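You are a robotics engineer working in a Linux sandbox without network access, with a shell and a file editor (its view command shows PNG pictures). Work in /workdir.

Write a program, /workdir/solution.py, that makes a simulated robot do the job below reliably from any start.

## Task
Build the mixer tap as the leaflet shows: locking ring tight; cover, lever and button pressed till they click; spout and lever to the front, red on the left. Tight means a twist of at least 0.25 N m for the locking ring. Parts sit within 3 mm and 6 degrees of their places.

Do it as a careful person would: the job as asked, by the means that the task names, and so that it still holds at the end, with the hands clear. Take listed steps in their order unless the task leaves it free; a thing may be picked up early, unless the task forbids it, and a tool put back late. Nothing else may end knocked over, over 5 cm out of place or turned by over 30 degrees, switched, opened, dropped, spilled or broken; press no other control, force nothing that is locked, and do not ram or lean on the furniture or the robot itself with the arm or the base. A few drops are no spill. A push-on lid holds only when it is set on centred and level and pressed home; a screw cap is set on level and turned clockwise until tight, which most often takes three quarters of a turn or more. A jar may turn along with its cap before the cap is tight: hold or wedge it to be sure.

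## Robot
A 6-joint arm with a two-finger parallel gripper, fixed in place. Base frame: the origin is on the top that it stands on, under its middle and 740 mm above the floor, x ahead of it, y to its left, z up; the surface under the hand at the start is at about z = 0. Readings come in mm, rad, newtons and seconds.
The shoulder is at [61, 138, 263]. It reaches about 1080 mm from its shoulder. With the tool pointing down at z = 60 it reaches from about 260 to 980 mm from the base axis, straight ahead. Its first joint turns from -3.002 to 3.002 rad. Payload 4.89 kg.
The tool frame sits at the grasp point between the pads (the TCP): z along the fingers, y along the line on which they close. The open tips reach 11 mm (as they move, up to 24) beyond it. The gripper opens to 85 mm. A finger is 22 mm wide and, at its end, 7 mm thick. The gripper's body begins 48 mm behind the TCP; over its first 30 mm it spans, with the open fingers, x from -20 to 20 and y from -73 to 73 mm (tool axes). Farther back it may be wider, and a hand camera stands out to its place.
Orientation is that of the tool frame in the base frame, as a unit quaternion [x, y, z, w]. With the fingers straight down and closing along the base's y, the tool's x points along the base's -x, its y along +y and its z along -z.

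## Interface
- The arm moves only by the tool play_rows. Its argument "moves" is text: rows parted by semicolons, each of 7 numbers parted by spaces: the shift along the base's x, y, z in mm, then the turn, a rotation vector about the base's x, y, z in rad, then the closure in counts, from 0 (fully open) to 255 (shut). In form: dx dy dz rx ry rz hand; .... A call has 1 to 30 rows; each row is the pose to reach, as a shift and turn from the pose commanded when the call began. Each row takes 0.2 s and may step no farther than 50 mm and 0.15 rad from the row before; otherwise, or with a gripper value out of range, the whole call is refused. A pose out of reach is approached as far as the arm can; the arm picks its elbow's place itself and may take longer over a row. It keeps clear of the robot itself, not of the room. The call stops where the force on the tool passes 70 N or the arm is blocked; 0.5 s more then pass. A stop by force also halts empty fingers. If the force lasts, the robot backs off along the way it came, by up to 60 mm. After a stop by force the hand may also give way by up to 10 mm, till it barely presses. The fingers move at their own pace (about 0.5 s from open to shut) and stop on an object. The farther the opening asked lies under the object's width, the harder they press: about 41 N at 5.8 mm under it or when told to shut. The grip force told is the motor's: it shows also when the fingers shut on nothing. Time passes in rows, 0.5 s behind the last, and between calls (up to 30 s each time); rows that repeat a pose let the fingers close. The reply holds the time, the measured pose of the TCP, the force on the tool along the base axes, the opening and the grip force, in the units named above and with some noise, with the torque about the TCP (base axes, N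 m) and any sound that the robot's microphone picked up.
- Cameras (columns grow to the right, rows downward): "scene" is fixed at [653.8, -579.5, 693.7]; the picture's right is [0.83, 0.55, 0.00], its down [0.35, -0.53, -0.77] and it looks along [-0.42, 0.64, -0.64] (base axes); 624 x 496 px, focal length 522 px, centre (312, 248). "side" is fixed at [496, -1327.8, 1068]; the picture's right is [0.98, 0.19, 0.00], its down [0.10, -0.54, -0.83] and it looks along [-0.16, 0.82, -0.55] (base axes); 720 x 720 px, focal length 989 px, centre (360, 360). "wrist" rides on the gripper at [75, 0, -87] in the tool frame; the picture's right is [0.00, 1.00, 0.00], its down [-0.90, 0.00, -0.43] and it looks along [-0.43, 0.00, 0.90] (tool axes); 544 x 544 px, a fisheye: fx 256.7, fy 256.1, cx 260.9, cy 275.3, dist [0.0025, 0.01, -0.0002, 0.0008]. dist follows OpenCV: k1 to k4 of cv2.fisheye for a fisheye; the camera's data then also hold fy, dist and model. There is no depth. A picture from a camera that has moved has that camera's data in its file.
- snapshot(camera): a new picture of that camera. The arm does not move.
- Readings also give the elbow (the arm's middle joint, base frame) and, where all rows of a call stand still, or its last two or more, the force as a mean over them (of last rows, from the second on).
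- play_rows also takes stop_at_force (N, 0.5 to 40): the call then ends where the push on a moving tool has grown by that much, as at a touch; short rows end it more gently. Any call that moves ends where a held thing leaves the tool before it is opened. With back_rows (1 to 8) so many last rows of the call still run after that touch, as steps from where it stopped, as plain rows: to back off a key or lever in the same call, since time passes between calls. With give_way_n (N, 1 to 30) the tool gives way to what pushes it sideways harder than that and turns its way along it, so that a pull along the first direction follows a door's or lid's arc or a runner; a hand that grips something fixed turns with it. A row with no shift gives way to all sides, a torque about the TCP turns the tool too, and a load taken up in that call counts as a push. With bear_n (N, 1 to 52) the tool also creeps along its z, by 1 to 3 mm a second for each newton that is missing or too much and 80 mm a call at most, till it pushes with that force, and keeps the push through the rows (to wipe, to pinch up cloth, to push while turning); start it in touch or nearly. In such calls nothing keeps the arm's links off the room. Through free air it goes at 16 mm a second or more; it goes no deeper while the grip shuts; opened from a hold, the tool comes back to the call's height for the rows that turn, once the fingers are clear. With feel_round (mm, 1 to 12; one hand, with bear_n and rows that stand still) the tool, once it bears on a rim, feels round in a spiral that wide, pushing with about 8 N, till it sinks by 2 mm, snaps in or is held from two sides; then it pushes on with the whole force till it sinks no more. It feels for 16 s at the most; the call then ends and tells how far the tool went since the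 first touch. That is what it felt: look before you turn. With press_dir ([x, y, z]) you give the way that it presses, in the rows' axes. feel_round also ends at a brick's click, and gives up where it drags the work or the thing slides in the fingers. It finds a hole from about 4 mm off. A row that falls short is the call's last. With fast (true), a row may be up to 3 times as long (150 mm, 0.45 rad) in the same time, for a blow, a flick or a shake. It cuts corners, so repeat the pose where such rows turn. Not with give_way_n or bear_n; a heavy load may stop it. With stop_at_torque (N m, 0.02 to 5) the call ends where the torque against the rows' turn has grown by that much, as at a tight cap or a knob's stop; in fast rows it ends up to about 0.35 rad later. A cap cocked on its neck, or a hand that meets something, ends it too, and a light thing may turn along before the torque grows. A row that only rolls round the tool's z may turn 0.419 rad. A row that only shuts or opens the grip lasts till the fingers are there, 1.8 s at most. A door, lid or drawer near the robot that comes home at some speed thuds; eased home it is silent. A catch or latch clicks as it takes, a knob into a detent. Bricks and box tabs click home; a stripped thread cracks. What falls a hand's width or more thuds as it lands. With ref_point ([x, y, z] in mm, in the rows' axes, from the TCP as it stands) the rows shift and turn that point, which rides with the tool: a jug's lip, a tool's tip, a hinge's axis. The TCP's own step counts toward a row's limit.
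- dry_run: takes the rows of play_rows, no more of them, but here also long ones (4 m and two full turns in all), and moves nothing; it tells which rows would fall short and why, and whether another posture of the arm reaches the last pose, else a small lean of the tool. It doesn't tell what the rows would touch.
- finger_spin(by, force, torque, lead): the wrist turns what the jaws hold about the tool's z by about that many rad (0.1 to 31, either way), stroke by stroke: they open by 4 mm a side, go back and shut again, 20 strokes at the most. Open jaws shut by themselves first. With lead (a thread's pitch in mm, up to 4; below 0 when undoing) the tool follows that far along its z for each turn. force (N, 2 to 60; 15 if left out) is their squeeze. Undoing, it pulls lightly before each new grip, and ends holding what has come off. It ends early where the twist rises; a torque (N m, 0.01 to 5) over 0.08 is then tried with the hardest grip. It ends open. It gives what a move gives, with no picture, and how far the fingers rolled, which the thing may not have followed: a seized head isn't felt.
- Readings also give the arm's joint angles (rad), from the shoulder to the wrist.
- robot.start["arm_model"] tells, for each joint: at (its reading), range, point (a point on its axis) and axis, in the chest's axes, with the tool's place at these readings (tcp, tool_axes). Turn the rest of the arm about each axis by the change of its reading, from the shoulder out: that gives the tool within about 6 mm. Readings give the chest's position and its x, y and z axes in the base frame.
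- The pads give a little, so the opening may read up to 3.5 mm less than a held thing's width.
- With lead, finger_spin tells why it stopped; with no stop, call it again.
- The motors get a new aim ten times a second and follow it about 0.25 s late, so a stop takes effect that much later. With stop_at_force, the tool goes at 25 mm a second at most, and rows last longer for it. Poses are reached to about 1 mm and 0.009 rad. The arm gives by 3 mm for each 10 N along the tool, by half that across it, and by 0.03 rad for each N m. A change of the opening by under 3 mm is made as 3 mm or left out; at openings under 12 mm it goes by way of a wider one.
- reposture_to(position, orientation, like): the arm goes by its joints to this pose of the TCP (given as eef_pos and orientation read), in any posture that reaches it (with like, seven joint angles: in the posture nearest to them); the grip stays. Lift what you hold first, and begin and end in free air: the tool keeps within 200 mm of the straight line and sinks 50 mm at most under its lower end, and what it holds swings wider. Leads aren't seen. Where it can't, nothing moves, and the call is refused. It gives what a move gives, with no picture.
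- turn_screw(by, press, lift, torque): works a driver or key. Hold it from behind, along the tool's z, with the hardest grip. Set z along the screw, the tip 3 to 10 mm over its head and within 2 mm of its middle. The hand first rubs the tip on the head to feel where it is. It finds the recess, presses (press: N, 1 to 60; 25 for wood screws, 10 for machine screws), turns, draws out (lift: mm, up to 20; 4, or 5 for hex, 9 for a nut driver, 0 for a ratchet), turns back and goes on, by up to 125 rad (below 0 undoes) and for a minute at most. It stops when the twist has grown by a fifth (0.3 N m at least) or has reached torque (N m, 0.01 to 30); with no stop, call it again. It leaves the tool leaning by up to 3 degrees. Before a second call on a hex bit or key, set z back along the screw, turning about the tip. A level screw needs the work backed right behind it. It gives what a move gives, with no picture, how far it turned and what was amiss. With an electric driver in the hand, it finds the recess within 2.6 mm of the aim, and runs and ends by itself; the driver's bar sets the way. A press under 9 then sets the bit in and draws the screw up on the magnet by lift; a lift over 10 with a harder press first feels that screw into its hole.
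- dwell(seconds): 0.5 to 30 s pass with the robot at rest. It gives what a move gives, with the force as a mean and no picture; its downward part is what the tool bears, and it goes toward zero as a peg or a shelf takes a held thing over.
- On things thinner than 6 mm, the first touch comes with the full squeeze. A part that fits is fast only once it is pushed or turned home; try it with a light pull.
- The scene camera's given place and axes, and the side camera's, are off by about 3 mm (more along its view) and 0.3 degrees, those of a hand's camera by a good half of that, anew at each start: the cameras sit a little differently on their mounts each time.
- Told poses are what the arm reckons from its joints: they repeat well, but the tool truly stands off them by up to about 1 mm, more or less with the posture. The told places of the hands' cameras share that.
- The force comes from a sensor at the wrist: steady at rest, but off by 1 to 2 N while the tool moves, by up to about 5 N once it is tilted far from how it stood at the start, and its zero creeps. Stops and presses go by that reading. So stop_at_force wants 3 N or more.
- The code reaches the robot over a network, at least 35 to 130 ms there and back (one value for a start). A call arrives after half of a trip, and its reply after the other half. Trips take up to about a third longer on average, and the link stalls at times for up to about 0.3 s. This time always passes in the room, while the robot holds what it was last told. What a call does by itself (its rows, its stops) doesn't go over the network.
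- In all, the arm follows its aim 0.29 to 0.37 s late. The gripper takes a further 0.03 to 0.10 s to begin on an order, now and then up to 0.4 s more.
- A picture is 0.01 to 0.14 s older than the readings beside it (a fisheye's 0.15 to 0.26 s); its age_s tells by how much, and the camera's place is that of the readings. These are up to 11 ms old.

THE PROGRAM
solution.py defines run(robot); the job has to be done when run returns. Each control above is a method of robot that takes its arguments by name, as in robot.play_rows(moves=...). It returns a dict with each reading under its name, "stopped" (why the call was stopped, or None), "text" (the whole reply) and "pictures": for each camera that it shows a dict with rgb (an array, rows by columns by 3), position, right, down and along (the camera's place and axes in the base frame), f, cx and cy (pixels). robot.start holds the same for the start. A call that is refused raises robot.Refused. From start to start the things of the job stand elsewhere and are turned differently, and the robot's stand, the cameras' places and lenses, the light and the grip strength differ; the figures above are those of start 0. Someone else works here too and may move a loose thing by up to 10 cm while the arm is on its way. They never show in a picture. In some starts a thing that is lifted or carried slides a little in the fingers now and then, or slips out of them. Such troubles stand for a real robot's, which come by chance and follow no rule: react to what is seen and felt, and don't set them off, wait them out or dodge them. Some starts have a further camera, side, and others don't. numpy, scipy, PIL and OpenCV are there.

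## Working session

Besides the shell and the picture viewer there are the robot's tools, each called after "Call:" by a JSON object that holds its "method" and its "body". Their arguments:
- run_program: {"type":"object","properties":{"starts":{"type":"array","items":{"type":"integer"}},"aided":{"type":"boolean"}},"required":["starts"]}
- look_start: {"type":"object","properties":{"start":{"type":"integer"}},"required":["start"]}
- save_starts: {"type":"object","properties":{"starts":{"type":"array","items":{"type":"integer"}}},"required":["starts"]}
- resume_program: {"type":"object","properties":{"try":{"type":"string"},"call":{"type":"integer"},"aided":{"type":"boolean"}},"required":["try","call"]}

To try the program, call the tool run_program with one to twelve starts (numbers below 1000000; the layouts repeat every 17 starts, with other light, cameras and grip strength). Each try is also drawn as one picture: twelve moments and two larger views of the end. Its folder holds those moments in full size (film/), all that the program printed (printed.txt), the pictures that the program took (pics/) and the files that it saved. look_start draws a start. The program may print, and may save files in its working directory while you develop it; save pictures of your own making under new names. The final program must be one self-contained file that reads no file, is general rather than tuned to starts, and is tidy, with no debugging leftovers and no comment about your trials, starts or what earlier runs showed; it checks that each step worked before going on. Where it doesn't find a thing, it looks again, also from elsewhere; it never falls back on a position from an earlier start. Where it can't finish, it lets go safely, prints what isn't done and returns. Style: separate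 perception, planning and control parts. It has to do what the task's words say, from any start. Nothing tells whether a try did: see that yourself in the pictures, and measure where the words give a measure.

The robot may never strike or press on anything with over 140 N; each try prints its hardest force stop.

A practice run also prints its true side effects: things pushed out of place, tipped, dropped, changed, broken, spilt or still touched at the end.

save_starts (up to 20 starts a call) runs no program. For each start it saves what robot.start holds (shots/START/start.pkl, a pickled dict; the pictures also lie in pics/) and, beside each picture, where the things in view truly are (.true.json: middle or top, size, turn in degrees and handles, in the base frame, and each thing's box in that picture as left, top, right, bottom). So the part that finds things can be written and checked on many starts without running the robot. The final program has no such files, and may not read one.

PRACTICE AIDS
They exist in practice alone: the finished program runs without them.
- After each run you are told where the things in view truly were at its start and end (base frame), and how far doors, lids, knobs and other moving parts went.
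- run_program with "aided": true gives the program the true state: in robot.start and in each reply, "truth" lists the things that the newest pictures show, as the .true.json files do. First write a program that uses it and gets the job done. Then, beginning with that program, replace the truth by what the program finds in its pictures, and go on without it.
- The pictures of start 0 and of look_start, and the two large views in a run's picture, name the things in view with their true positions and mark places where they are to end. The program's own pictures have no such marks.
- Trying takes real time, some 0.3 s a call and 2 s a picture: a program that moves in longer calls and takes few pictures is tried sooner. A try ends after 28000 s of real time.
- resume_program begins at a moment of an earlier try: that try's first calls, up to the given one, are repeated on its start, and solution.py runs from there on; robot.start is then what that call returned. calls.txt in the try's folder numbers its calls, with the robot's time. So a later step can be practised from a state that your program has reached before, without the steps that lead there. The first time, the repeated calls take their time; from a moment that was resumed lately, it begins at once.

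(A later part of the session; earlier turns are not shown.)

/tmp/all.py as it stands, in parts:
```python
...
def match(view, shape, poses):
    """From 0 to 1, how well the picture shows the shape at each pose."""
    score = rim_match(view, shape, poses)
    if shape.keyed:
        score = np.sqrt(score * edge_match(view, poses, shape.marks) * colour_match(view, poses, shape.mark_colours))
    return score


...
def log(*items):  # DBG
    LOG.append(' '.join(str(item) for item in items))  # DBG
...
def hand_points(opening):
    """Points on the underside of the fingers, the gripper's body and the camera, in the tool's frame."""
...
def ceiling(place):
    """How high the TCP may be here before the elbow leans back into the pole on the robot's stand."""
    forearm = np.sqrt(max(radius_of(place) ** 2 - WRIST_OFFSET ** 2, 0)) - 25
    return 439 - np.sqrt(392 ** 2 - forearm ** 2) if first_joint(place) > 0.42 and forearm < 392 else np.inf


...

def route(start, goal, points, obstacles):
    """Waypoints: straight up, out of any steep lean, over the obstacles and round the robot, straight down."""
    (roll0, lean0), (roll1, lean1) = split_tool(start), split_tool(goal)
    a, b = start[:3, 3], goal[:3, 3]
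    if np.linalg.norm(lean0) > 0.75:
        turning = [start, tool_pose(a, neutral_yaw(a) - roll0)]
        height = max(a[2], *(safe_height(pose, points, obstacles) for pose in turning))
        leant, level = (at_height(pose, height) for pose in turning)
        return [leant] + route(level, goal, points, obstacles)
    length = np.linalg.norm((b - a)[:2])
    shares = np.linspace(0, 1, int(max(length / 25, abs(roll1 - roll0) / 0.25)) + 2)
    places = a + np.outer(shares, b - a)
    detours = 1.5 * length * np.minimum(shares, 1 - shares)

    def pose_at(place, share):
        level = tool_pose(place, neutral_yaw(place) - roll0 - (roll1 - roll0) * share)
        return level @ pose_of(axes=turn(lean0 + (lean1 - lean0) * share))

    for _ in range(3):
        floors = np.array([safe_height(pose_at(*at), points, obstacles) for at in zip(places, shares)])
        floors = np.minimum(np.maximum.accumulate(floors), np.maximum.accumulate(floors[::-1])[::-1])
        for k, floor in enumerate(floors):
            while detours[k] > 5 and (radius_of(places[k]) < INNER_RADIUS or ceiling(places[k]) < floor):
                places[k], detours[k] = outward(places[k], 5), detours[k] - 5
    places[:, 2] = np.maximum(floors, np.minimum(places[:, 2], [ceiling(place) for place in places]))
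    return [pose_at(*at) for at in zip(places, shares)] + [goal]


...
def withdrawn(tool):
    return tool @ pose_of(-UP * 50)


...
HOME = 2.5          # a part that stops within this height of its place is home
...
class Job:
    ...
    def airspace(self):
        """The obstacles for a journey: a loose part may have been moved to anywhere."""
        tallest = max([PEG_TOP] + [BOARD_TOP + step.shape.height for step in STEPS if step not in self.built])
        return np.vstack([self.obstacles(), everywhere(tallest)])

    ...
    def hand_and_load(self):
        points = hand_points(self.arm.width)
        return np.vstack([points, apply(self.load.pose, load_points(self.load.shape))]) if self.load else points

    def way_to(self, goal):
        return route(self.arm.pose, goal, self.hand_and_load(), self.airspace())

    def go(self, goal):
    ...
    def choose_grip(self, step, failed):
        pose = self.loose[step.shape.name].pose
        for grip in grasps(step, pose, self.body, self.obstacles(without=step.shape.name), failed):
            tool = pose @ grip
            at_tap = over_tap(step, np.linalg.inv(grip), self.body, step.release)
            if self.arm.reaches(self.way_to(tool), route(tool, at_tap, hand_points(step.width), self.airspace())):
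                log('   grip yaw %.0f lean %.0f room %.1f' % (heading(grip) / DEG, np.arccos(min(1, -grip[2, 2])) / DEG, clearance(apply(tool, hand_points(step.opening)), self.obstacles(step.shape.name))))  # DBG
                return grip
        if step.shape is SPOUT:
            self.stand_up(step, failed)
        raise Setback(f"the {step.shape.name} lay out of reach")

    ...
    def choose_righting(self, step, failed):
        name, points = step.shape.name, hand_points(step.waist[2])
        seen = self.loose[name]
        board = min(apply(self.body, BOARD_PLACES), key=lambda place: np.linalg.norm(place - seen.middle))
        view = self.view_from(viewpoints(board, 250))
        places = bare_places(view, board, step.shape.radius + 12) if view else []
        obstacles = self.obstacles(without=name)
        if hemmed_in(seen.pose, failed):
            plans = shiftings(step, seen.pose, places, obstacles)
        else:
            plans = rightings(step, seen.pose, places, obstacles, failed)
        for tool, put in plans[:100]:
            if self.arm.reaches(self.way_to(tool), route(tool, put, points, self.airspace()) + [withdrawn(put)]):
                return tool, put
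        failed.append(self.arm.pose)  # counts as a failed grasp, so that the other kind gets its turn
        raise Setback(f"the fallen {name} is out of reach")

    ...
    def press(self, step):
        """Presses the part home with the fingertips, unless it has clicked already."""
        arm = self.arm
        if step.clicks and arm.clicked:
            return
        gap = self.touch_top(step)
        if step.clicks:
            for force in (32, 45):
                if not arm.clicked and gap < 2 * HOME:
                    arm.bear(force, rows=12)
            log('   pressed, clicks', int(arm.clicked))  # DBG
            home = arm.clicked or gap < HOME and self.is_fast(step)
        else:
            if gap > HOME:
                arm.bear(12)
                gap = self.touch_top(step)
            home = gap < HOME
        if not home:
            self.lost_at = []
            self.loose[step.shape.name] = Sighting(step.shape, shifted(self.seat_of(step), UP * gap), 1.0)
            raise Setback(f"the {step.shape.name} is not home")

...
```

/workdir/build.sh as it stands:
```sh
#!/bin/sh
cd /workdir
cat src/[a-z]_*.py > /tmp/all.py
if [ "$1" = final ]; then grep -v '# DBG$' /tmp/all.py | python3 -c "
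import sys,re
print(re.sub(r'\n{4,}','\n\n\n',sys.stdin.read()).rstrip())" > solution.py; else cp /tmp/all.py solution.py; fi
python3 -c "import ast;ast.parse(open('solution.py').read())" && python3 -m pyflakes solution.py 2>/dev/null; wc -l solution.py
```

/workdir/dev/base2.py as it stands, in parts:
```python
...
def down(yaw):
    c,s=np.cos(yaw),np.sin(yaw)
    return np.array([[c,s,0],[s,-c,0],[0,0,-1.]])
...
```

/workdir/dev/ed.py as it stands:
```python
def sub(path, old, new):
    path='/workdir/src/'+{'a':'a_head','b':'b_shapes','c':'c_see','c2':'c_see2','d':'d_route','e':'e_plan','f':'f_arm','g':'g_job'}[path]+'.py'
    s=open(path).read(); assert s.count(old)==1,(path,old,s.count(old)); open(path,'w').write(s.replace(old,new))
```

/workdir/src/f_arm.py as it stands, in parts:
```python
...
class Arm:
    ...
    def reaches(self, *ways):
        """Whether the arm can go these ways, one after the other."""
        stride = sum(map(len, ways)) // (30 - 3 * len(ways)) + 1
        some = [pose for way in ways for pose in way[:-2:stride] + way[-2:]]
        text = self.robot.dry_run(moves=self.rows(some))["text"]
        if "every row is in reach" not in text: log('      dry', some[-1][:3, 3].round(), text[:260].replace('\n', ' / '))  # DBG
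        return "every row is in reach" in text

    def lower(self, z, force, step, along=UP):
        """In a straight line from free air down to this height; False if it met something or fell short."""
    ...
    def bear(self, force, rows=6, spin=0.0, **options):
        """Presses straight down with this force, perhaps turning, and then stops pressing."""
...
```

```bash
cd /workdir; python3 dev/judge.py 059; grep -n -B12 -A6 -E 'passed|blocked' runs/059_start106/log.txt | cut -c1-210 | grep -v picture | head -40; echo; grep -n -B16 'did not close' runs/059_start104/log.txt | grep -v picture| cut -c1-170; python3 dev/sum.py 059 100 | cut -c1-300;  python3 dev/sum.py 053 90 | cut -c1-300
```

```text
96 
97 swing spout 0.80 2.0
98 swing button 0.87 -3.0
99 cove:L22.6 !arm was stopped on its way. S
100 
101 
102 cart:L27.2 cove:L22.3
103 leve:L16.6
104 !fingers did not close on the cover. swing spout 0.74 -1.9
105 
106 cart:L27.6 cove:FORCESTOP
107 cart:L27.0
204-   hand cover kept 0.69 [0.7 -0.5 0.6 | 0.0 0.0 0.0] slid 0.69 [-0.2 -0.6 1.3 | -0.0 -0.8 0.0]
205-      t341 [333.3 166.4 170.8] F[ 0.1 -0.2  0.2] w58.3 
206-      t342 [332.9 166.7 155.3] F[ 0.2 -0.1  0.1] w58.3 
207-   aim off [-0.49  0.19] goal z 125.0
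208-      t346 [333.9 166.6 124.2] F[0.2 0.  0.8] w58.3 stopped in row 15: FORCE; 's line, as far along as the tool got
209-   lowered gap -0.8
210-      t347 [334.  166.6 124.2] F[ 0.1 -0.2 -0.1] w71.2 
211-      t349 [333.2 166.4 163.8] F[ 0.   0.3 -0.6] w71.2 
212-      t350 [333.3 166.4 163.9] F[ 0.1  0.1 -0.5] w28.3 
213-      t352 [333.3 166.5 163.9] F[ 0.  -0.2 -0.7] w28.3 
214-      t354 [333.8 165.9 150.1] F[ 0.  -0.2  1. ] w28.3 stopped in row 10: FORCE; 's line, as far along as the tool got
215-   top gap 0.4
216:      t356 [334.  165.9 149.1] F[-0.1  0.1  0.4] w28.1 heard: snap / stops so far: 1, the hardest at 70 N / stopped in row 5: the force on the tool passed its limit at 70 N (the readings are from after the 
217-   pressed, clicks 1
218-      t357 [333.8 165.  184.9] F[ 0.3  0.4 -0.5] w28.1 stops so far: 1, the hardest at 70 N
219-STEP lever
220-      t361 [ 696.  -133.8  126.5] F[-0.3  0.3  0. ] w85.2 stops so far: 1, the hardest at 70 N
222-      t364 [ 631.8 -102.   126.7] F[ 0.7 -0.2 -0.1] w85.2 stops so far: 1, the hardest at 70 N

182-STEP cover
183-      t314 [ 464.9 -338.   107.7] F[-0.5  0.8 -0.5] w85.1 
185-      t317 [ 426.1 -277.7  107.7] F[-0.1 -0.2  0. ] w85.1 
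187-   spot cover 0.71 [ 421.8 -277.1   37. ] tilt 0.2 [0.71, 0.8] [0.7 0.1 -0.7 | -0.8 -0.8 4.2]
188-   grip yaw 90 lean 0 room 22.0
189-      t320 [ 421.8 -277.1   98.6] F[-0.5 -0.4  0.5] w85.1 
191-   above 0.77 last 0.77 [ 421.7 -277.1   37.2] tilt 0.3 [-0.2 0.0 0.2 | -0.0 -0.1 2.9]
192-   settled 0.77 [-0.2 0.2 0.8 | 0.2 0.2 -0.0]
193-      t322 [ 421.7 -276.1   68.9] F[-0.9  0.3 -0.3] w71.8 
194-      t325 [ 421.7 -276.9   35.2] F[-0.9  0.4  0.9] w71.8 stopped in row 12: FORCE; 's line, as far along as the tool got
195-      t326 [ 421.6 -276.8   34.8] F[-1.   0.2  0.7] w71.8 
196-      t332 [ 421.2 -276.8   35.6] F[-2.2  0.6  3.3] w65.0 
197-      t338 [ 421.2 -276.7   35.6] F[-0.9  0.6  2.4] w65.0 
198:Trying again: the fingers did not close on the cover.
== 100 
  slip: k0.67(0.1 -0.1 -0.1 p-0.2 y-0.0) L0.2 
  spou: k0.69(0.7 0.8 0.6 p0.0 y0.1) L0.9 T0.3 swing spout 0.81 0.5 
  cart: k0.57(1.4 -0.2 1.2 p-0.1 y-0.0) L0.8 T-0.2 
  lock: lean23 k0.75(1.2 -0.1 1.0 p0.1 y0.2) L4.1 F2.4 rolled 23.2 True T0.3 
  cove: PLATE(1.3,1.7) k0.69(0.2 -0.5 0.2 p0.1 y-0.0) L0.2 T0.8 <snap> LEFT@z149.3 P1 
  leve: k0.71(0.6 -0.9 0.5 p0.1 y-0.0) L-0.1 T1.2 <snap> P1 
  butt: lean11 k0.73(0.1 0.6 0.0 p-0.0 y-0.1) L5.0 <snap> F0.2 swing spout 0.78 -1.3 swing button 0.89 0.2
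== 90 
  slip: k0.67(0.4 -0.8 0.2 p-0.1 y0.0) L-0.3 
  spou: k0.70(0.0 -0.2 0.3 p0.0 y0.1) L0.9 T0.3 swing spout 0.85 0.9 
  cart: k0.56(1.2 -0.9 1.1 p-0.2 y0.1) L-1.5 T-0.2 
  lock: k0.70(0.9 -1.3 0.8 p0.0 y-0.0) L-0.1 rolled 17.4 True T-0.1 
  cove: PLATE(3.1,0.2) k0.59(1.3 -1.3 1.1 p0.0 y0.0) L-0.6 T0.6 <snap> LEFT@z149.1 P1 
  leve: k0.71(0.7 -1.4 0.5 p0.1 y-0.9) L-0.2 T1.0 <snap> P1 
  butt: k0.43(0.0 0.1 -0.0 p-0.0 y1.0) L5.7 <snap> F-0.7 swing spout 0.76 -0.3 swing button 0.88 1.0
```

```bash
cd /workdir; python3 - <<'E'
import glob,re,os
import numpy as np
for d in sorted(glob.glob('runs/0*_start*')):
    f=d+'/log.txt'
    if not os.path.exists(f) or int(d[5:8])<30: continue
    T=open(f).read().splitlines(); step=''; P=[]
    for i,t in enumerate(T):
        u=t.strip()
        if u.startswith('STEP'): step=u[5:]; P=[]
        m=re.match(r't(\d+) \[(.*?)\] F.*? w(\S+)',u)
        if m:
            P.append((int(m[1]),np.array(m[2].split(),float),float(m[3])))
            if 'left the tool' in u and 'snap' not in u:
                low=min(P[-9:-1] or P,key=lambda p:p[1][2])
                nxt=[x.strip() for x in T[i:i+40] if x.strip().startswith(('spot','on tap'))]
                tilt=re.search(r'tilt (\S+)',nxt[0])[1] if nxt and 'tilt' in nxt[0] else (nxt[0][:12] if nxt else '-')
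                print(d[5:],step[:5],'dt',P[-1][0]-low[0],'dz %.0f dxy %.0f'%(P[-1][1][2]-low[1][2],np.linalg.norm((P[-1][1]-low[1])[:2])),'tilt',tilt,'thud' if 'thud' in u else '')
E
```

```text
037_start33 cover dt 11 dz 26 dxy 1 tilt on tap 0.03  
038_start33 cover dt 13 dz 28 dxy 1 tilt 7.4 
043_start36 cover dt 11 dz 25 dxy 1 tilt 2.0 
043_start39 cover dt 12 dz 25 dxy 1 tilt 0.3 
043_start40 cover dt 13 dz 25 dxy 1 tilt 4.5 
043_start42 cover dt 12 dz 25 dxy 0 tilt 0.7 
043_start43 cover dt 13 dz 25 dxy 0 tilt 1.0 
043_start44 cover dt 12 dz 25 dxy 1 tilt 0.9 
043_start45 spout dt 6 dz 46 dxy 2 tilt 7.2 
043_start45 cover dt 11 dz 22 dxy 2 tilt 1.3 
043_start46 cover dt 13 dz 25 dxy 1 tilt 2.5 
043_start47 cover dt 13 dz 26 dxy 1 tilt 0.6 
043_start48 cover dt 13 dz 25 dxy 1 tilt 1.3 
044_start37 cover dt 12 dz 25 dxy 1 tilt 1.7 
044_start44 cover dt 14 dz 25 dxy 1 tilt 2.0 
044_start45 cover dt 11 dz 25 dxy 2 tilt 2.4 
044_start46 locki dt 6 dz 47 dxy 0 tilt 1.3 
044_start46 locki dt 7 dz 83 dxy 82 tilt 1.6 
044_start46 cover dt 13 dz 24 dxy 1 tilt - 
044_start47 cartr dt 5 dz 41 dxy 0 tilt 0.2 
044_start47 cover dt 13 dz 20 dxy 1 tilt - 
044_start49 cover dt 10 dz 25 dxy 1 tilt - 
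045_start50 cover dt 12 dz 24 dxy 1 tilt 2.0 
045_start51 locki dt 7 dz 126 dxy 113 tilt 7.8 
045_start51 locki dt 5 dz 41 dxy 4 tilt 7.4 
045_start51 cover dt 11 dz 25 dxy 0 tilt 9.4 
045_start53 locki dt 6 dz 47 dxy 0 tilt 0.9 
045_start53 cover dt 11 dz 25 dxy 1 tilt 1.0 
045_start54 cover dt 10 dz 25 dxy 1 tilt 1.8 
045_start56 cover dt 13 dz 25 dxy 1 tilt 1.0 
045_start58 spout dt 6 dz 43 dxy 2 tilt 9.3 
045_start58 cover dt 11 dz 25 dxy 1 tilt 17.4 
045_start59 cover dt 12 dz 25 dxy 1 tilt 1.8 
045_start60 cover dt 12 dz 25 dxy 1 tilt 1.2 
045_start60 lever dt 9 dz 154 dxy 297 tilt on tap 0.16  
045_start60 lever dt 7 dz 92 dxy 2 tilt 90.9 
045_start60 butto dt 8 dz 123 dxy 127 tilt 0.4 thud
045_start61 cover dt 13 dz 24 dxy 1 tilt 2.7 
047_start52 cover dt 11 dz 25 dxy 1 tilt 2.7 
047_start55 cover dt 12 dz 25 dxy 1 tilt 1.8 
047_start62 cover dt 12 dz 25 dxy 2 tilt 2.4 
047_start63 cover dt 11 dz 25 dxy 2 tilt 1.3 
047_start64 cover dt 12 dz 25 dxy 0 tilt 2.8 
047_start67 locki dt 8 dz 80 dxy 102 tilt 1.7 
047_start68 cover dt 13 dz 27 dxy 2 tilt 1.6 
047_start69 spout dt 7 dz 61 dxy 2 tilt 35.7 
047_start70 cover dt 12 dz 26 dxy 1 tilt 0.7 
047_start71 cover dt 12 dz 25 dxy 1 tilt 0.9 
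048_start69 cover dt 11 dz 25 dxy 1 tilt 3.6 
049_start74 lever dt 8 dz 57 dxy 0 tilt 23.6 
049_start76 cover dt 14 dz 22 dxy 1 tilt 0.3 
049_start77 cover dt 13 dz 24 dxy 1 tilt 0.7 
049_start77 butto dt 9 dz 108 dxy 70 tilt 0.3 thud
049_start78 cover dt 12 dz 24 dxy 1 tilt 2.2 
049_start79 cover dt 12 dz 25 dxy 1 tilt 1.3 
049_start80 spout dt 7 dz 64 dxy 2 tilt 13.5 
049_start81 cover dt 2 dz -0 dxy 1 tilt 1.1 
049_start82 cover dt 2 dz -0 dxy 1 tilt 0.6 
049_start83 cover dt 12 dz 25 dxy 2 tilt 17.1 
050_start80 locki dt 10 dz 155 dxy 240 tilt on tap 0.05  thud
050_start80 cover dt 12 dz 25 dxy 2 tilt 2.0 
050_start80 lever dt 11 dz 132 dxy 202 tilt 163.4 
053_start84 cover dt 13 dz 25 dxy 1 tilt 1.0 
053_start85 cover dt 1 dz -0 dxy 1 tilt 0.7 
053_start86 slip  dt 3 dz 46 dxy 0 tilt 0.6 
053_start86 cover dt 13 dz 24 dxy 2 tilt 4.0 
053_start87 cover dt 13 dz 24 dxy 2 tilt 1.3 
053_start88 cover dt 12 dz 24 dxy 2 tilt 1.9 
053_start89 cover dt 14 dz 25 dxy 2 tilt 1.9 
053_start89 lever dt 7 dz 45 dxy 0 tilt 26.1 
053_start89 lever dt 8 dz 94 dxy 8 tilt 26.7 
053_start90 cover dt 12 dz 25 dxy 2 tilt 1.4 
053_start91 cover dt 12 dz 25 dxy 0 tilt 1.3 
053_start91 butto dt 9 dz 109 dxy 137 tilt 178.3 thud
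053_start92 cover dt 12 dz 24 dxy 2 tilt 0.3 
053_start93 cover dt 11 dz 25 dxy 1 tilt 4.3 
053_start94 cartr dt 7 dz 66 dxy 0 tilt 0.2 
053_start94 cover dt 13 dz 25 dxy 1 tilt 0.9 
057_start91 butto dt 8 dz 87 dxy 86 tilt 0.1 
059_start100 cover dt 13 dz 25 dxy 0 tilt 0.9 
059_start102 cover dt 4 dz 13 dxy 1 tilt 1.1 
059_start103 cover dt 13 dz 25 dxy 2 tilt 4.7 
059_start105 cover dt 12 dz 25 dxy 1 tilt 1.9 
059_start107 cover dt 12 dz 25 dxy 0 tilt 1.5 
059_start96 cover dt 12 dz 25 dxy 1 tilt 2.9 
059_start98 cover dt 12 dz 25 dxy 1 tilt 1.5 
059_start99 cover dt 13 dz 25 dxy 1 tilt 1.8 
059_start99 lever dt 11 dz 128 dxy 149 tilt 18.4 
```

```bash
cd /workdir/dev; python3 - <<'E'
from ed import sub
sub('d', '''def route(start, goal, points, obstacles):
    """Waypoints: straight up, out of any steep lean, over the obstacles and round the robot, straight down."""
''', '''def route(start, goal, points, obstacles, loaded):
    """Waypoints: straight up, out of any steep lean, over the obstacles and round the robot, straight down.

    A load is carried no higher than it has to be.
    """
''')
sub('d', 'route(level, goal, points, obstacles)', 'route(level, goal, points, obstacles, loaded)')
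sub('d', '''    places[:, 2] = np.maximum(floors, np.minimum(places[:, 2], [ceiling(place) for place in places]))
''', '''    heights = np.minimum(a[2], places[:, 2]) if loaded else places[:, 2]
    places[:, 2] = np.maximum(floors, np.minimum(heights, [ceiling(place) for place in places]))
''')
sub('g', '''        return route(self.arm.pose, goal, self.hand_and_load(), self.airspace())
''', '''        return route(self.arm.pose, goal, self.hand_and_load(), self.airspace(), bool(self.load))

    def can_carry(self, start, goal, width, *beyond):
        """Whether the arm can go to the start, and from there to the goal with something in its hand."""
        carrying = route(start, goal, hand_points(width), self.airspace(), True)
        return self.arm.reaches(self.way_to(start), [*carrying, *beyond])
''')
sub('g', '''            if self.arm.reaches(self.way_to(tool), route(tool, at_tap, hand_points(step.width), self.airspace())):
''', '''            if self.can_carry(tool, at_tap, step.width):
''')
sub('g', '''        name, points = step.shape.name, hand_points(step.waist[2])
''', '''        name = step.shape.name
''')
sub('g', '''            if self.arm.reaches(self.way_to(tool), route(tool, put, points, self.airspace()) + [withdrawn(put)]):
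''', '''            if self.can_carry(tool, put, step.waist[2], withdrawn(put)):
''')
sub('g', '''            for force in (32, 45):
                if not arm.clicked and gap < 2 * HOME:
                    arm.bear(force, rows=12)
''', '''            if gap < 2 * HOME:
                arm.lower(arm.z - 15, 33, 1.2)
            if gap < 2 * HOME and not arm.clicked:
                arm.bear(45, rows=12)
''')
E
cd ..; ./build.sh; grep -n -A8 'top gap' runs/059_start96/log.txt | sed -n 28,50p | cut -c1-200
```

```text
1944 solution.py
181-   spot cover 0.74 [ 284.5 -306.1   37. ] tilt 1.1 [0.74, 0.76] [0.5 -0.3 -0.5 | 0.6 0.5 1.6]
182-   grip yaw 105 lean 0 room 34.5
--
208:   top gap 0.8
209-      t334 [352.9 -19.8 149.3] F[-7.   0.7 33.2] w25.2 heard: snap
210-      t335 [352.6 -19.1 149.3] F[1.5 0.3 1.8] w28.3 stopped in row 2: the held thing left the tool; the commanded pose is now the measured one
211-   pressed, clicks 1
212-      t336 [352.1 -18.8 184.9] F[ 0.4  0.1 -0.9] w28.3 
213-STEP lever
214-      t340 [ 380.2 -459.2  127.1] F[ 0.5  0.  -0.6] w85.3 
215-      picture
216-      t342 [ 357.3 -390.7  126.6] F[-0.3 -0.5 -0.4] w85.3 
--
246:   top gap 1.3
247-      t386 [353.3 -18.5 183.1] F[-8.4  4.9 32.8] w0.0 heard: snap
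248-      t387 [353.1 -18.4 183.2] F[2.  0.3 2.9] w0.0 
249-      t388 [353.1 -18.4 183.2] F[-0.1  1.   0.2] w0.0 
250-   pressed, clicks 1
251-      t390 [352.9 -18.1 212.6] F[ 1.1  0.7 -1.1] w0.0 
252-STEP button
253-      t393 [ 242.1 -461.5   91.7] F[0.7 0.7 0.1] w85.3 
254-      picture
```

Call:
{"method": "run_program", "body": {"starts": [108,109,110,111,112,113,114,115,116,117,118,119]}}

```text
start 108: the program ran to its end; ended at 424 s after 265 calls; force stops 0; side effects: none; picture: runs/060_start108/film.png
truly, at the start (base frame, mm): slip ring middle [848.0, -214.0, 19.0], turned -168.0 degrees; swivel spout middle [744.0, -322.0, 35.0], turned -167.0 degrees; ceramic cartridge middle [820.0, -290.0, 44.0], turned -68.0 degrees; locking ring middle [304.0, -221.0, 21.0], turned -137.0 degrees; dome cover middle [257.0, -389.0, 23.0], turned -74.0 degrees; tap lever middle [134.0, -322.0, 30.0], turned -23.0 degrees; index button middle [238.0, -214.0, 16.0], turned 77.0 degrees; tap body middle [480.0, -330.0, 53.0], turned -180.0 degrees
truly, at the end (base frame, mm): slip ring middle [480.0, -353.0, 39.0], turned 158.0 degrees; swivel spout middle [480.0, -302.0, 70.0], turned 179.0 degrees; ceramic cartridge middle [480.0, -352.0, 111.0], turned 179.0 degrees; locking ring middle [480.0, -353.0, 108.0], turned 179.0 degrees; dome cover middle [480.0, -353.0, 111.0], turned -73.0 degrees; tap lever middle [480.0, -313.0, 153.0], turned 180.0 degrees; index button middle [480.0, -353.0, 160.0], turned 180.0 degrees; tap body middle [480.0, -331.0, 53.0], turned 180.0 degrees; leaflet middle [479.0, -558.0, 133.0], turned -180.0 degrees; lever board middle [195.0, -320.0, 11.0], turned -180.0 degrees; spout board middle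 [798.0, -286.0, 19.0], turned -168.0 degrees
The tap is built.

start 109: the program ran to its end; ended at 446 s after 246 calls; force stops 0; side effects: none; picture: runs/060_start109/film.png
truly, at the start (base frame, mm): slip ring middle [223.0, 462.0, 19.0], turned -113.0 degrees; swivel spout middle [251.0, 315.0, 35.0], turned -113.0 degrees; ceramic cartridge middle [356.0, 343.0, 44.0], turned -36.0 degrees; locking ring middle [354.0, -147.0, 21.0], turned -86.0 degrees; dome cover middle [234.0, -233.0, 23.0], turned 69.0 degrees; tap lever middle [364.0, -296.0, 30.0], turned 88.0 degrees; index button middle [299.0, -171.0, 16.0], turned 160.0 degrees; leaflet middle [558.0, 38.0, 133.0], turned -92.0 degrees; tap body middle [331.0, 80.0, 53.0], turned -90.0 degrees; lever board middle [304.0, -244.0, 11.0], turned -95.0 degrees
truly, at the end (base frame, mm): slip ring middle [354.0, 80.0, 39.0], turned -171.0 degrees; swivel spout middle [302.0, 81.0, 70.0], turned -92.0 degrees; ceramic cartridge middle [352.0, 81.0, 111.0], turned -90.0 degrees; locking ring middle [353.0, 80.0, 108.0], turned -75.0 degrees; dome cover middle [353.0, 80.0, 111.0], turned 139.0 degrees; tap lever middle [313.0, 80.0, 153.0], turned -90.0 degrees; index button middle [353.0, 81.0, 160.0], turned -90.0 degrees; tap body middle [330.0, 80.0, 53.0], turned -90.0 degrees; leaflet middle [558.0, 38.0, 133.0], turned -92.0 degrees; spout board middle [252.0, 379.0, 19.0], turned -113.0 degrees; lever board middle [304.0, -244.0, 11.0], turned -95.0 degrees
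The tap is built.

start 110: the program ran to its end; ended at 468 s after 271 calls; force stops 0; side effects: none; picture: runs/060_start110/film.png
truly, at the start (base frame, mm): slip ring middle [832.0, -216.0, 19.0], turned 167.0 degrees; swivel spout middle [692.0, -269.0, 35.0], turned 167.0 degrees; ceramic cartridge middle [845.0, -301.0, 44.0], turned 88.0 degrees; locking ring middle [148.0, -252.0, 21.0], turned -10.0 degrees; dome cover middle [236.0, -256.0, 23.0], turned 20.0 degrees; tap lever middle [118.0, -347.0, 30.0], turned 97.0 degrees; index button middle [210.0, -323.0, 16.0], turned -116.0 degrees
truly, at the end (base frame, mm): slip ring middle [480.0, -354.0, 39.0], turned 105.0 degrees; swivel spout middle [481.0, -302.0, 70.0], turned 179.0 degrees; ceramic cartridge middle [480.0, -351.0, 111.0], turned 180.0 degrees; locking ring middle [480.0, -353.0, 108.0], turned -46.0 degrees; dome cover middle [480.0, -353.0, 111.0], turned 10.0 degrees; tap lever middle [480.0, -313.0, 153.0], turned -179.0 degrees; index button middle [480.0, -353.0, 160.0], turned 179.0 degrees; tap body middle [480.0, -331.0, 53.0], turned 180.0 degrees; leaflet middle [449.0, -536.0, 133.0], turned -177.0 degrees; spout board middle [755.0, -260.0, 19.0], turned 167.0 degrees; lever board middle [198.0, -284.0, 11.0], turned -176.0 degrees
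The tap is built.

start 111: the program ran to its end; ended at 469 s after 276 calls; force stops 0; side effects: none; picture: runs/060_start111/film.png
truly, at the start (base frame, mm): slip ring middle [231.0, 856.0, 19.0], turned -104.0 degrees; swivel spout middle [281.0, 714.0, 35.0], turned -104.0 degrees; ceramic cartridge middle [227.0, 793.0, 44.0], turned -13.0 degrees; locking ring middle [389.0, 302.0, 21.0], turned 99.0 degrees; dome cover middle [397.0, 90.0, 23.0], turned 17.0 degrees; tap lever middle [316.0, 103.0, 30.0], turned -2.0 degrees; index button middle [405.0, 180.0, 16.0], turned 143.0 degrees; lever board middle [309.0, 200.0, 11.0], turned -92.0 degrees; leaflet middle [554.0, 481.0, 133.0], turned -89.0 degrees; tap body middle [331.0, 480.0, 53.0], turned -90.0 degrees
truly, at the end (base frame, mm): slip ring middle [354.0, 479.0, 39.0], turned 163.0 degrees; swivel spout middle [303.0, 481.0, 70.0], turned -91.0 degrees; ceramic cartridge middle [352.0, 480.0, 111.0], turned -89.0 degrees; locking ring middle [354.0, 480.0, 108.0], turned 73.0 degrees; dome cover middle [354.0, 480.0, 111.0], turned 23.0 degrees; tap lever middle [314.0, 480.0, 153.0], turned -90.0 degrees; index button middle [354.0, 480.0, 160.0], turned -91.0 degrees; tap body middle [331.0, 480.0, 53.0], turned -90.0 degrees; leaflet middle [554.0, 481.0, 133.0], turned -89.0 degrees; lever board middle [309.0, 200.0, 11.0], turned -92.0 degrees; spout board middle [273.0, 778.0, 19.0], turned -104.0 degrees
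Trying again: the locking ring was not lifted.
The tap is built.

start 112: the program ran to its end; ended at 512 s after 267 calls; force stops 0; side effects: none; picture: runs/060_start112/film.png
truly, at the start (base frame, mm): slip ring middle [240.0, 418.0, 19.0], turned -104.0 degrees; swivel spout middle [291.0, 277.0, 35.0], turned -104.0 degrees; ceramic cartridge middle [357.0, 343.0, 44.0], turned 136.0 degrees; locking ring middle [322.0, -113.0, 21.0], turned 3.0 degrees; dome cover middle [407.0, -217.0, 23.0], turned 0.0 degrees; tap lever middle [379.0, -324.0, 30.0], turned 58.0 degrees; index button middle [321.0, -234.0, 16.0], turned 152.0 degrees; leaflet middle [551.0, 83.0, 133.0], turned -90.0 degrees; tap body middle [331.0, 80.0, 53.0], turned -90.0 degrees
truly, at the end (base frame, mm): slip ring middle [354.0, 80.0, 39.0], turned -158.0 degrees; swivel spout middle [302.0, 81.0, 70.0], turned -91.0 degrees; ceramic cartridge middle [351.0, 80.0, 111.0], turned -89.0 degrees; locking ring middle [353.0, 80.0, 108.0], turned 26.0 degrees; dome cover middle [353.0, 80.0, 111.0], turned -12.0 degrees; tap lever middle [312.0, 80.0, 153.0], turned -89.0 degrees; index button middle [352.0, 80.0, 160.0], turned -89.0 degrees; tap body middle [330.0, 80.0, 53.0], turned -90.0 degrees; leaflet middle [551.0, 83.0, 133.0], turned -90.0 degrees; spout board middle [282.0, 341.0, 19.0], turned -104.0 degrees; lever board middle [299.0, -200.0, 11.0], turned -93.0 degrees
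Trying again: the fingers met something beside the lever.
The tap is built.

start 113: the program ran to its end; ended at 462 s after 246 calls; force stops 0; side effects: none; picture: runs/060_start113/film.png
truly, at the start (base frame, mm): slip ring middle [235.0, 315.0, 19.0], turned -84.0 degrees; swivel spout middle [330.0, 200.0, 35.0], turned -84.0 degrees; ceramic cartridge middle [305.0, 276.0, 44.0], turned -133.0 degrees; locking ring middle [381.0, -287.0, 21.0], turned 25.0 degrees; dome cover middle [285.0, -306.0, 23.0], turned 64.0 degrees; tap lever middle [345.0, -390.0, 30.0], turned -87.0 degrees; index button middle [235.0, -387.0, 16.0], turned -119.0 degrees; lever board middle [311.0, -312.0, 11.0], turned -87.0 degrees; leaflet middle [558.0, -24.0, 133.0], turned -91.0 degrees; tap body middle [331.0, -20.0, 53.0], turned -90.0 degrees
truly, at the end (base frame, mm): slip ring middle [352.0, -19.0, 39.0], turned -99.0 degrees; swivel spout middle [302.0, -18.0, 70.0], turned -91.0 degrees; ceramic cartridge middle [351.0, -19.0, 111.0], turned -89.0 degrees; locking ring middle [353.0, -19.0, 108.0], turned 34.0 degrees; dome cover middle [353.0, -19.0, 111.0], turned 138.0 degrees; tap lever middle [313.0, -19.0, 153.0], turned -89.0 degrees; index button middle [353.0, -19.0, 160.0], turned -90.0 degrees; tap body middle [330.0, -19.0, 53.0], turned -90.0 degrees; leaflet middle [558.0, -24.0, 133.0], turned -91.0 degrees; spout board middle [301.0, 257.0, 19.0], turned -84.0 degrees; lever board middle [311.0, -312.0, 11.0], turned -87.0 degrees
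The tap is built.

start 114: the program ran to its end; ended at 469 s after 268 calls; force stops 0; side effects: none; picture: runs/060_start114/film.png
truly, at the start (base frame, mm): slip ring middle [245.0, 264.0, 19.0], turned -96.0 degrees; swivel spout middle [316.0, 131.0, 35.0], turned -95.0 degrees; ceramic cartridge middle [363.0, 209.0, 44.0], turned -21.0 degrees; locking ring middle [291.0, -370.0, 21.0], turned -15.0 degrees; dome cover middle [231.0, -510.0, 23.0], turned 98.0 degrees; tap lever middle [350.0, -485.0, 30.0], turned -90.0 degrees; index button middle [387.0, -427.0, 16.0], turned 160.0 degrees; lever board middle [320.0, -405.0, 11.0], turned -90.0 degrees
truly, at the end (base frame, mm): slip ring middle [354.0, -119.0, 39.0], turned -127.0 degrees; swivel spout middle [302.0, -119.0, 70.0], turned -91.0 degrees; ceramic cartridge middle [352.0, -119.0, 111.0], turned -90.0 degrees; locking ring middle [353.0, -119.0, 108.0], turned 44.0 degrees; dome cover middle [353.0, -119.0, 111.0], turned -176.0 degrees; tap lever middle [313.0, -119.0, 153.0], turned -90.0 degrees; index button middle [353.0, -119.0, 160.0], turned -89.0 degrees; tap body middle [331.0, -119.0, 53.0], turned -90.0 degrees; leaflet middle [552.0, -120.0, 133.0], turned -90.0 degrees; lever board middle [320.0, -405.0, 11.0], turned -90.0 degrees; spout board middle [299.0, 193.0, 19.0], turned -96.0 degrees
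The tap is built.

start 115: the program ran to its end; ended at 489 s after 260 calls; force stops 0; side effects: none; picture: runs/060_start115/film.png
truly, at the start (base frame, mm): slip ring middle [-6.0, 321.0, 19.0], turned -49.0 degrees; swivel spout middle [138.0, 280.0, 35.0], turned -49.0 degrees; ceramic cartridge middle [89.0, 441.0, 44.0], turned 136.0 degrees; locking ring middle [496.0, 10.0, 21.0], turned 53.0 degrees; dome cover middle [470.0, -131.0, 23.0], turned -173.0 degrees; tap lever middle [562.0, -103.0, 30.0], turned -133.0 degrees; index button middle [412.0, -67.0, 16.0], turned -89.0 degrees; leaflet middle [522.0, 250.0, 133.0], turned -39.0 degrees; lever board middle [486.0, -97.0, 11.0], turned -38.0 degrees; tap body middle [319.0, 149.0, 53.0], turned -45.0 degrees
truly, at the end (base frame, mm): slip ring middle [335.0, 165.0, 39.0], turned -90.0 degrees; swivel spout middle [297.0, 130.0, 70.0], turned -47.0 degrees; ceramic cartridge middle [333.0, 165.0, 111.0], turned -45.0 degrees; locking ring middle [334.0, 165.0, 108.0], turned 94.0 degrees; dome cover middle [334.0, 165.0, 111.0], turned -124.0 degrees; tap lever middle [306.0, 137.0, 153.0], turned -44.0 degrees; index button middle [334.0, 166.0, 160.0], turned -46.0 degrees; tap body middle [319.0, 149.0, 53.0], turned -45.0 degrees; leaflet middle [522.0, 250.0, 133.0], turned -39.0 degrees; spout board middle [82.0, 310.0, 19.0], turned -49.0 degrees; lever board middle [486.0, -97.0, 11.0], turned -38.0 degrees
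The tap is built.

start 116: the program ran to its end; ended at 452 s after 249 calls; force stops 0; side effects: none; picture: runs/060_start116/film.png
truly, at the start (base frame, mm): slip ring middle [779.0, -245.0, 19.0], turned -179.0 degrees; swivel spout middle [656.0, -331.0, 35.0], turned -179.0 degrees; ceramic cartridge middle [720.0, -320.0, 44.0], turned -84.0 degrees; locking ring middle [275.0, -398.0, 21.0], turned 123.0 degrees; dome cover middle [260.0, -239.0, 23.0], turned -18.0 degrees; tap lever middle [147.0, -393.0, 30.0], turned -37.0 degrees; index button middle [287.0, -311.0, 16.0], turned -69.0 degrees; lever board middle [188.0, -316.0, 11.0], turned -180.0 degrees; leaflet middle [480.0, -552.0, 133.0], turned 180.0 degrees
truly, at the end (base frame, mm): slip ring middle [479.0, -354.0, 39.0], turned 87.0 degrees; swivel spout middle [480.0, -302.0, 70.0], turned 179.0 degrees; ceramic cartridge middle [480.0, -352.0, 111.0], turned -180.0 degrees; locking ring middle [479.0, -353.0, 108.0], turned 105.0 degrees; dome cover middle [479.0, -353.0, 111.0], turned -30.0 degrees; tap lever middle [480.0, -313.0, 153.0], turned -180.0 degrees; index button middle [480.0, -353.0, 160.0], turned 176.0 degrees; tap body middle [479.0, -331.0, 53.0], turned 180.0 degrees; leaflet middle [480.0, -552.0, 133.0], turned 180.0 degrees; spout board middle [715.0, -306.0, 19.0], turned -179.0 degrees; lever board middle [188.0, -316.0, 11.0], turned -180.0 degrees
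The tap is built.

start 117: the program ran to its end; ended at 469 s after 310 calls; force stops 0; side effects: none; picture: runs/060_start117/film.png
truly, at the start (base frame, mm): slip ring middle [253.0, 525.0, 19.0], turned -89.0 degrees; swivel spout middle [339.0, 402.0, 35.0], turned -88.0 degrees; ceramic cartridge middle [291.0, 463.0, 44.0], turned 71.0 degrees; locking ring middle [236.0, -90.0, 21.0], turned -143.0 degrees; dome cover middle [364.0, -104.0, 23.0], turned -178.0 degrees; tap lever middle [373.0, -197.0, 30.0], turned 98.0 degrees; index button middle [429.0, -93.0, 16.0], turned -135.0 degrees; leaflet middle [558.0, 187.0, 133.0], turned -92.0 degrees; tap body middle [331.0, 180.0, 53.0], turned -90.0 degrees; lever board middle [320.0, -105.0, 11.0], turned -90.0 degrees; spout board middle [315.0, 461.0, 19.0], turned -89.0 degrees
truly, at the end (base frame, mm): slip ring middle [353.0, 180.0, 39.0], turned 155.0 degrees; swivel spout middle [302.0, 180.0, 70.0], turned -90.0 degrees; ceramic cartridge middle [352.0, 180.0, 111.0], turned -90.0 degrees; locking ring middle [353.0, 180.0, 108.0], turned -95.0 degrees; dome cover middle [353.0, 180.0, 111.0], turned -133.0 degrees; tap lever middle [313.0, 180.0, 153.0], turned -90.0 degrees; index button middle [353.0, 180.0, 160.0], turned -91.0 degrees; tap body middle [330.0, 180.0, 53.0], turned -90.0 degrees; leaflet middle [558.0, 187.0, 133.0], turned -92.0 degrees; spout board middle [315.0, 461.0, 19.0], turned -89.0 degrees; lever board middle [320.0, -105.0, 11.0], turned -90.0 degrees
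The tap is built.

start 118: the program ran to its end; ended at 460 s after 263 calls; force stops 0; side effects: none; picture: runs/060_start118/film.png
truly, at the start (base frame, mm): slip ring middle [226.0, 396.0, 19.0], turned -83.0 degrees; swivel spout middle [323.0, 282.0, 35.0], turned -83.0 degrees; ceramic cartridge middle [372.0, 405.0, 44.0], turned 92.0 degrees; locking ring middle [234.0, -193.0, 21.0], turned 112.0 degrees; dome cover middle [234.0, -311.0, 23.0], turned 151.0 degrees; tap lever middle [372.0, -240.0, 30.0], turned 111.0 degrees; index button middle [319.0, -108.0, 16.0], turned -101.0 degrees; spout board middle [293.0, 339.0, 19.0], turned -83.0 degrees
truly, at the end (base frame, mm): slip ring middle [353.0, 80.0, 39.0], turned -135.0 degrees; swivel spout middle [302.0, 81.0, 70.0], turned -91.0 degrees; ceramic cartridge middle [351.0, 80.0, 111.0], turned -90.0 degrees; locking ring middle [353.0, 81.0, 108.0], turned 148.0 degrees; dome cover middle [353.0, 81.0, 111.0], turned -133.0 degrees; tap lever middle [313.0, 80.0, 153.0], turned -89.0 degrees; index button middle [353.0, 80.0, 160.0], turned -90.0 degrees; tap body middle [330.0, 80.0, 53.0], turned -90.0 degrees; leaflet middle [551.0, 63.0, 133.0], turned -91.0 degrees; spout board middle [293.0, 339.0, 19.0], turned -83.0 degrees; lever board middle [314.0, -210.0, 11.0], turned -90.0 degrees
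The tap is built.

start 119: the program ran to its end; ended at 496 s after 259 calls; force stops 0; side effects: none; picture: runs/060_start119/film.png
truly, at the start (base frame, mm): slip ring middle [-10.0, 345.0, 19.0], turned -57.0 degrees; swivel spout middle [127.0, 284.0, 35.0], turned -57.0 degrees; ceramic cartridge middle [121.0, 391.0, 44.0], turned -152.0 degrees; locking ring middle [457.0, 8.0, 21.0], turned -79.0 degrees; dome cover middle [387.0, -81.0, 23.0], turned -77.0 degrees; tap lever middle [584.0, -108.0, 30.0], turned 29.0 degrees; index button middle [526.0, -187.0, 16.0], turned 54.0 degrees; leaflet middle [417.0, 368.0, 133.0], turned -46.0 degrees; tap body middle [319.0, 149.0, 53.0], turned -45.0 degrees
truly, at the end (base frame, mm): slip ring middle [335.0, 165.0, 39.0], turned -91.0 degrees; swivel spout middle [298.0, 129.0, 70.0], turned -46.0 degrees; ceramic cartridge middle [334.0, 164.0, 111.0], turned -45.0 degrees; locking ring middle [335.0, 165.0, 108.0], turned -50.0 degrees; dome cover middle [335.0, 165.0, 111.0], turned 0.0 degrees; tap lever middle [307.0, 136.0, 153.0], turned -44.0 degrees; index button middle [335.0, 165.0, 160.0], turned -46.0 degrees; tap body middle [319.0, 149.0, 53.0], turned -45.0 degrees; leaflet middle [417.0, 368.0, 133.0], turned -46.0 degrees; lever board middle [513.0, -60.0, 11.0], turned -45.0 degrees; spout board middle [75.0, 322.0, 19.0], turned -58.0 degrees
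The tap is built.
```

```bash
cd /workdir; python3 dev/judge.py 060; grep -h -B1 'pressed, clicks' runs/060_start1{08,09,10,11,12,13}/log.txt | grep -v -E '^--|pressed' | cut -c1-150; grep -h -E 'swing|hand button' runs/060_start116/log.txt; grep -h -E 'swing|hand button' runs/053_start86/log.txt; grep -n -B12 'met something' runs/060_start112/log.txt | grep -v picture | cut -c1-150
```

```text
108 
109 
110 cove:L22.9
111 !locking ring was not lifted. S
112 cart:L27.1 !fingers met something beside the lever. leve:plate 0.25 [-0.2 0.0 -0.
113 
114 S swing button 0.86 2.3
115 swing spout 0.75 -2.3
116 cart:L28.0 swing button 0.86 -2.6
117 
118 cove:L23.2
119 cart:L28.9 cove:L22.3
      t327 [ 480.2 -353.5  148.9] F[-0.4 -0.4  2.8] w28.0 heard: snap / stopped in row 12: FORCE; 's line, as far along as the tool got
      t374 [ 480.8 -353.3  183.3] F[-0.5  0.1  1.3] w0.0 heard: snap / stopped in row 13: FORCE; 's line, as far along as the tool got
      t344 [353.1  80.2 150. ] F[-0.1 -0.1  1.3] w25.2 heard: snap / stopped in row 12: FORCE; 's line, as far along as the tool got
      t346 [ 480.1 -353.6  149.7] F[-0.2  0.7  0.5] w24.8 heard: snap / stopped in row 13: FORCE; 's line, as far along as the tool got
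      t405 [ 480.  -353.8  183.4] F[-0.7  0.4  1.5] w0.0 heard: snap / stopped in row 13: FORCE; 's line, as far along as the tool got
      t453 [ 479.5 -353.4  191.1] F[-5.3  6.8 30.7] w0.0 
      t369 [353.5 480.7 149.9] F[0.3 0.4 0.9] w23.5 heard: snap / stopped in row 13: FORCE; 's line, as far along as the tool got
      t414 [353.9 480.5 183. ] F[0.  0.8 2. ] w0.0 heard: snap / stopped in row 13: FORCE; 's line, as far along as the tool got
      t364 [352.6  79.8 149.1] F[ 1.2 -0.2  2.3] w27.6 heard: snap / stopped in row 12: FORCE; 's line, as far along as the tool got
      t464 [352.5  79.5 182.8] F[ 1.2 -0.8  2. ] w0.0 heard: snap / stopped in row 12: FORCE; 's line, as far along as the tool got
      t357 [351.4 -20.2 149.4] F[0.  0.6 3.5] w23.8 heard: snap / stopped in row 13: FORCE; 's line, as far along as the tool got
      t412 [352.1 -19.8 182.7] F[-0.3  0.1  1.7] w0.0 heard: snap / stopped in row 13: FORCE; 's line, as far along as the tool got
   swing spout 0.76 0.6
   hand button kept 0.72 [-1.3 -0.9 -1.0 | -0.0 -0.1 -3.1] slid 0.72 [1.0 -0.9 -2.3 | -0.0 4.5 -0.2]
   swing spout 0.76 -0.6
   swing button 0.86 -2.6
   swing spout 0.81 -0.1
   hand button kept 0.76 [-0.0 0.1 -0.1 | 0.0 -0.1 -4.8] slid 0.76 [0.9 0.2 0.9 | 0.0 4.1 -0.6]
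   swing spout 0.77 -1.1
   swing button 0.87 2.4
219-      t372 [ 375.1 -320.3  125.5] F[ 0.8 -0.4  0.2] w84.7 
221-   spot lever 0.62 [ 345.1 -303.3   35.6] tilt 1.1 [0.71, 0.62] [0.7 -0.9 -0.5 | -0.8 -1.4 0.2]
222-   grip yaw 0 lean 0 room 34.9
223-      t386 [ 358.3 -311.5  111.7] F[ 0.5 -0.3  0.6] w84.7 
224-      t389 [ 345.  -303.   100.2] F[ 0.6 -0.3  0.5] w84.7 
226-   above 0.65 last 0.65 [ 345.2 -303.3   35.5] tilt 1.4 [0.1 -0.0 -0.1 | -0.6 0.4 -0.0]
227-   settled 0.67 [0.1 -0.1 0.5 | 1.4 0.4 0.3]
228-      t391 [ 345.1 -303.3   70.7] F[ 0.6 -0.2  0.4] w52.1 
229-      t394 [ 345.1 -303.2   42.2] F[0.5 0.  1.2] w52.1 stopped in row 12: FORCE; 's line, as far along as the tool got
230:Trying again: the fingers met something beside the lever.
```

```bash
cd /workdir; awk '/STEP button/{f=1} f' runs/060_start110/log.txt | grep -v picture | sed -n 14,42p | cut -c1-170; for d in runs/060_start1* runs/059_start* runs/053_start*; do echo -n "${d##*start}:$(grep 'swing button' $d/log.txt | tail -1 | awk '{print $4}')/$(grep 'swing spout' $d/log.txt | tail -1 | awk '{print $4}') "; done
```

```text
      t426 [ 209.3 -323.7   40.9] F[ 0.   0.6 -0.6] w30.4 
      t427 [ 209.3 -323.8   40.9] F[-0.1  0.6 -0.7] w17.9 
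      t428 [ 209.3 -323.8   40.9] F[-0.2  0.9 -0.8] w17.9 
      t429 [ 209.2 -323.7   43.1] F[-0.1  0.4 -0.5] w17.9 
      t432 [ 209.3 -323.7   86.9] F[-1.   0.2 -1.1] w17.9 
      t435 [ 479.6 -353.5  220.6] F[-1.3  0.4 -0.6] w17.9 
      t436 [ 479.5 -353.8  210.3] F[ 0.1 -0.1  0.5] w17.9 
   plate 0.57 [0.4 0.1 -0.0 | -0.0 0.0 -0.0]
   hand button kept 0.78 [0.0 -1.0 -0.0 | 0.0 -0.0 -1.2] slid 0.78 [0.8 -1.0 0.5 | 0.0 3.3 -0.5]
      t438 [ 480.2 -353.   213.8] F[-0.6 -0.2 -1.1] w17.9 
      t439 [ 480.3 -353.1  197.6] F[-0.3  0.5  0. ] w17.9 
   aim off [-0.16  0.25] goal z 184.9
      t441 [ 480.1 -353.1  185.5] F[-1.1  0.4  0.9] w17.9 stopped in row 7: FORCE; 's line, as far along as the tool got
   lowered gap 0.6
      t442 [ 480.6 -353.7  185.6] F[-0.4  0.   0.2] w30.4 
      t444 [ 480.7 -353.9  204.7] F[-0.3  0.2 -1. ] w30.7 
      t445 [ 480.1 -353.   205.7] F[-0.2  0.6 -0.8] w0.0 
      t446 [ 479.5 -353.5  204.7] F[ 0.2  0.4 -0.7] w0.0 
      t447 [ 479.5 -353.5  204.8] F[ 0.1  0.3 -0.9] w0.0 
      t449 [ 479.2 -353.4  191.9] F[ 0.2 -1.1 -0.4] w0.0 heard: snap / stopped in row 9: FORCE; 's line, as far along as the tool got
   top gap 0.9
      t453 [ 479.5 -353.4  191.1] F[-5.3  6.8 30.7] w0.0 
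   pressed, clicks 1
      t454 [ 479.4 -353.2  207.6] F[-0.6  0.4 -0.6] w0.0 
      t455 [ 479.3 -353.2  212.5] F[-0.3  0.3 -0.6] w0.0 
      t459 [ 479.5 -353.3  226.9] F[-0.5  0.5 -0.6] w85.1 
   plate 0.47 [-0.3 0.4 -0.0 | 0.0 -0.0 0.0]
      t463 [ 479.4 -353.2  226.5] F[-0.3  0.6 -0.6] w85.1 
      t466 [ 479.4 -353.3  227.1] F[-0.9  0.2 -0.3] w85.1 
108:-0.4/0.4 109:-0.5/-0.8 110:-0.4/-0.3 111:-1.4/-0.4 112:0.8/-0.2 113:-0.3/-0.4 114:2.3/-0.5 115:-0.5/-2.3 116:-2.6/-0.6 117:-1.1/0.5 118:0.4/-0.7 119:-1.1/-1.4 100:0.2/-1.3 101:-0.7/-0.8 102:-0.8/-1.4 103:-0.0/-0.9 104:0.2/-1.9 105:0.7/-0.6 106:0.1/-1.4 107:0.8/-0.5 96:-0.2/-0.2 97:0.0/0.3 98:0.9/-1.4 99:0.7/-0.8 84:0.9/-0.1 85:-1.3/-1.7 86:2.4/-1.1 87:-0.2/-0.2 88:/1.0 89:-0.5/-1.0 90:1.0/-0.3 91:-0.8/-1.7 92:0.3/-0.4 93:-0.1/0.4 94:-1.3/-0.3 95:-0.7/-0.1 
```

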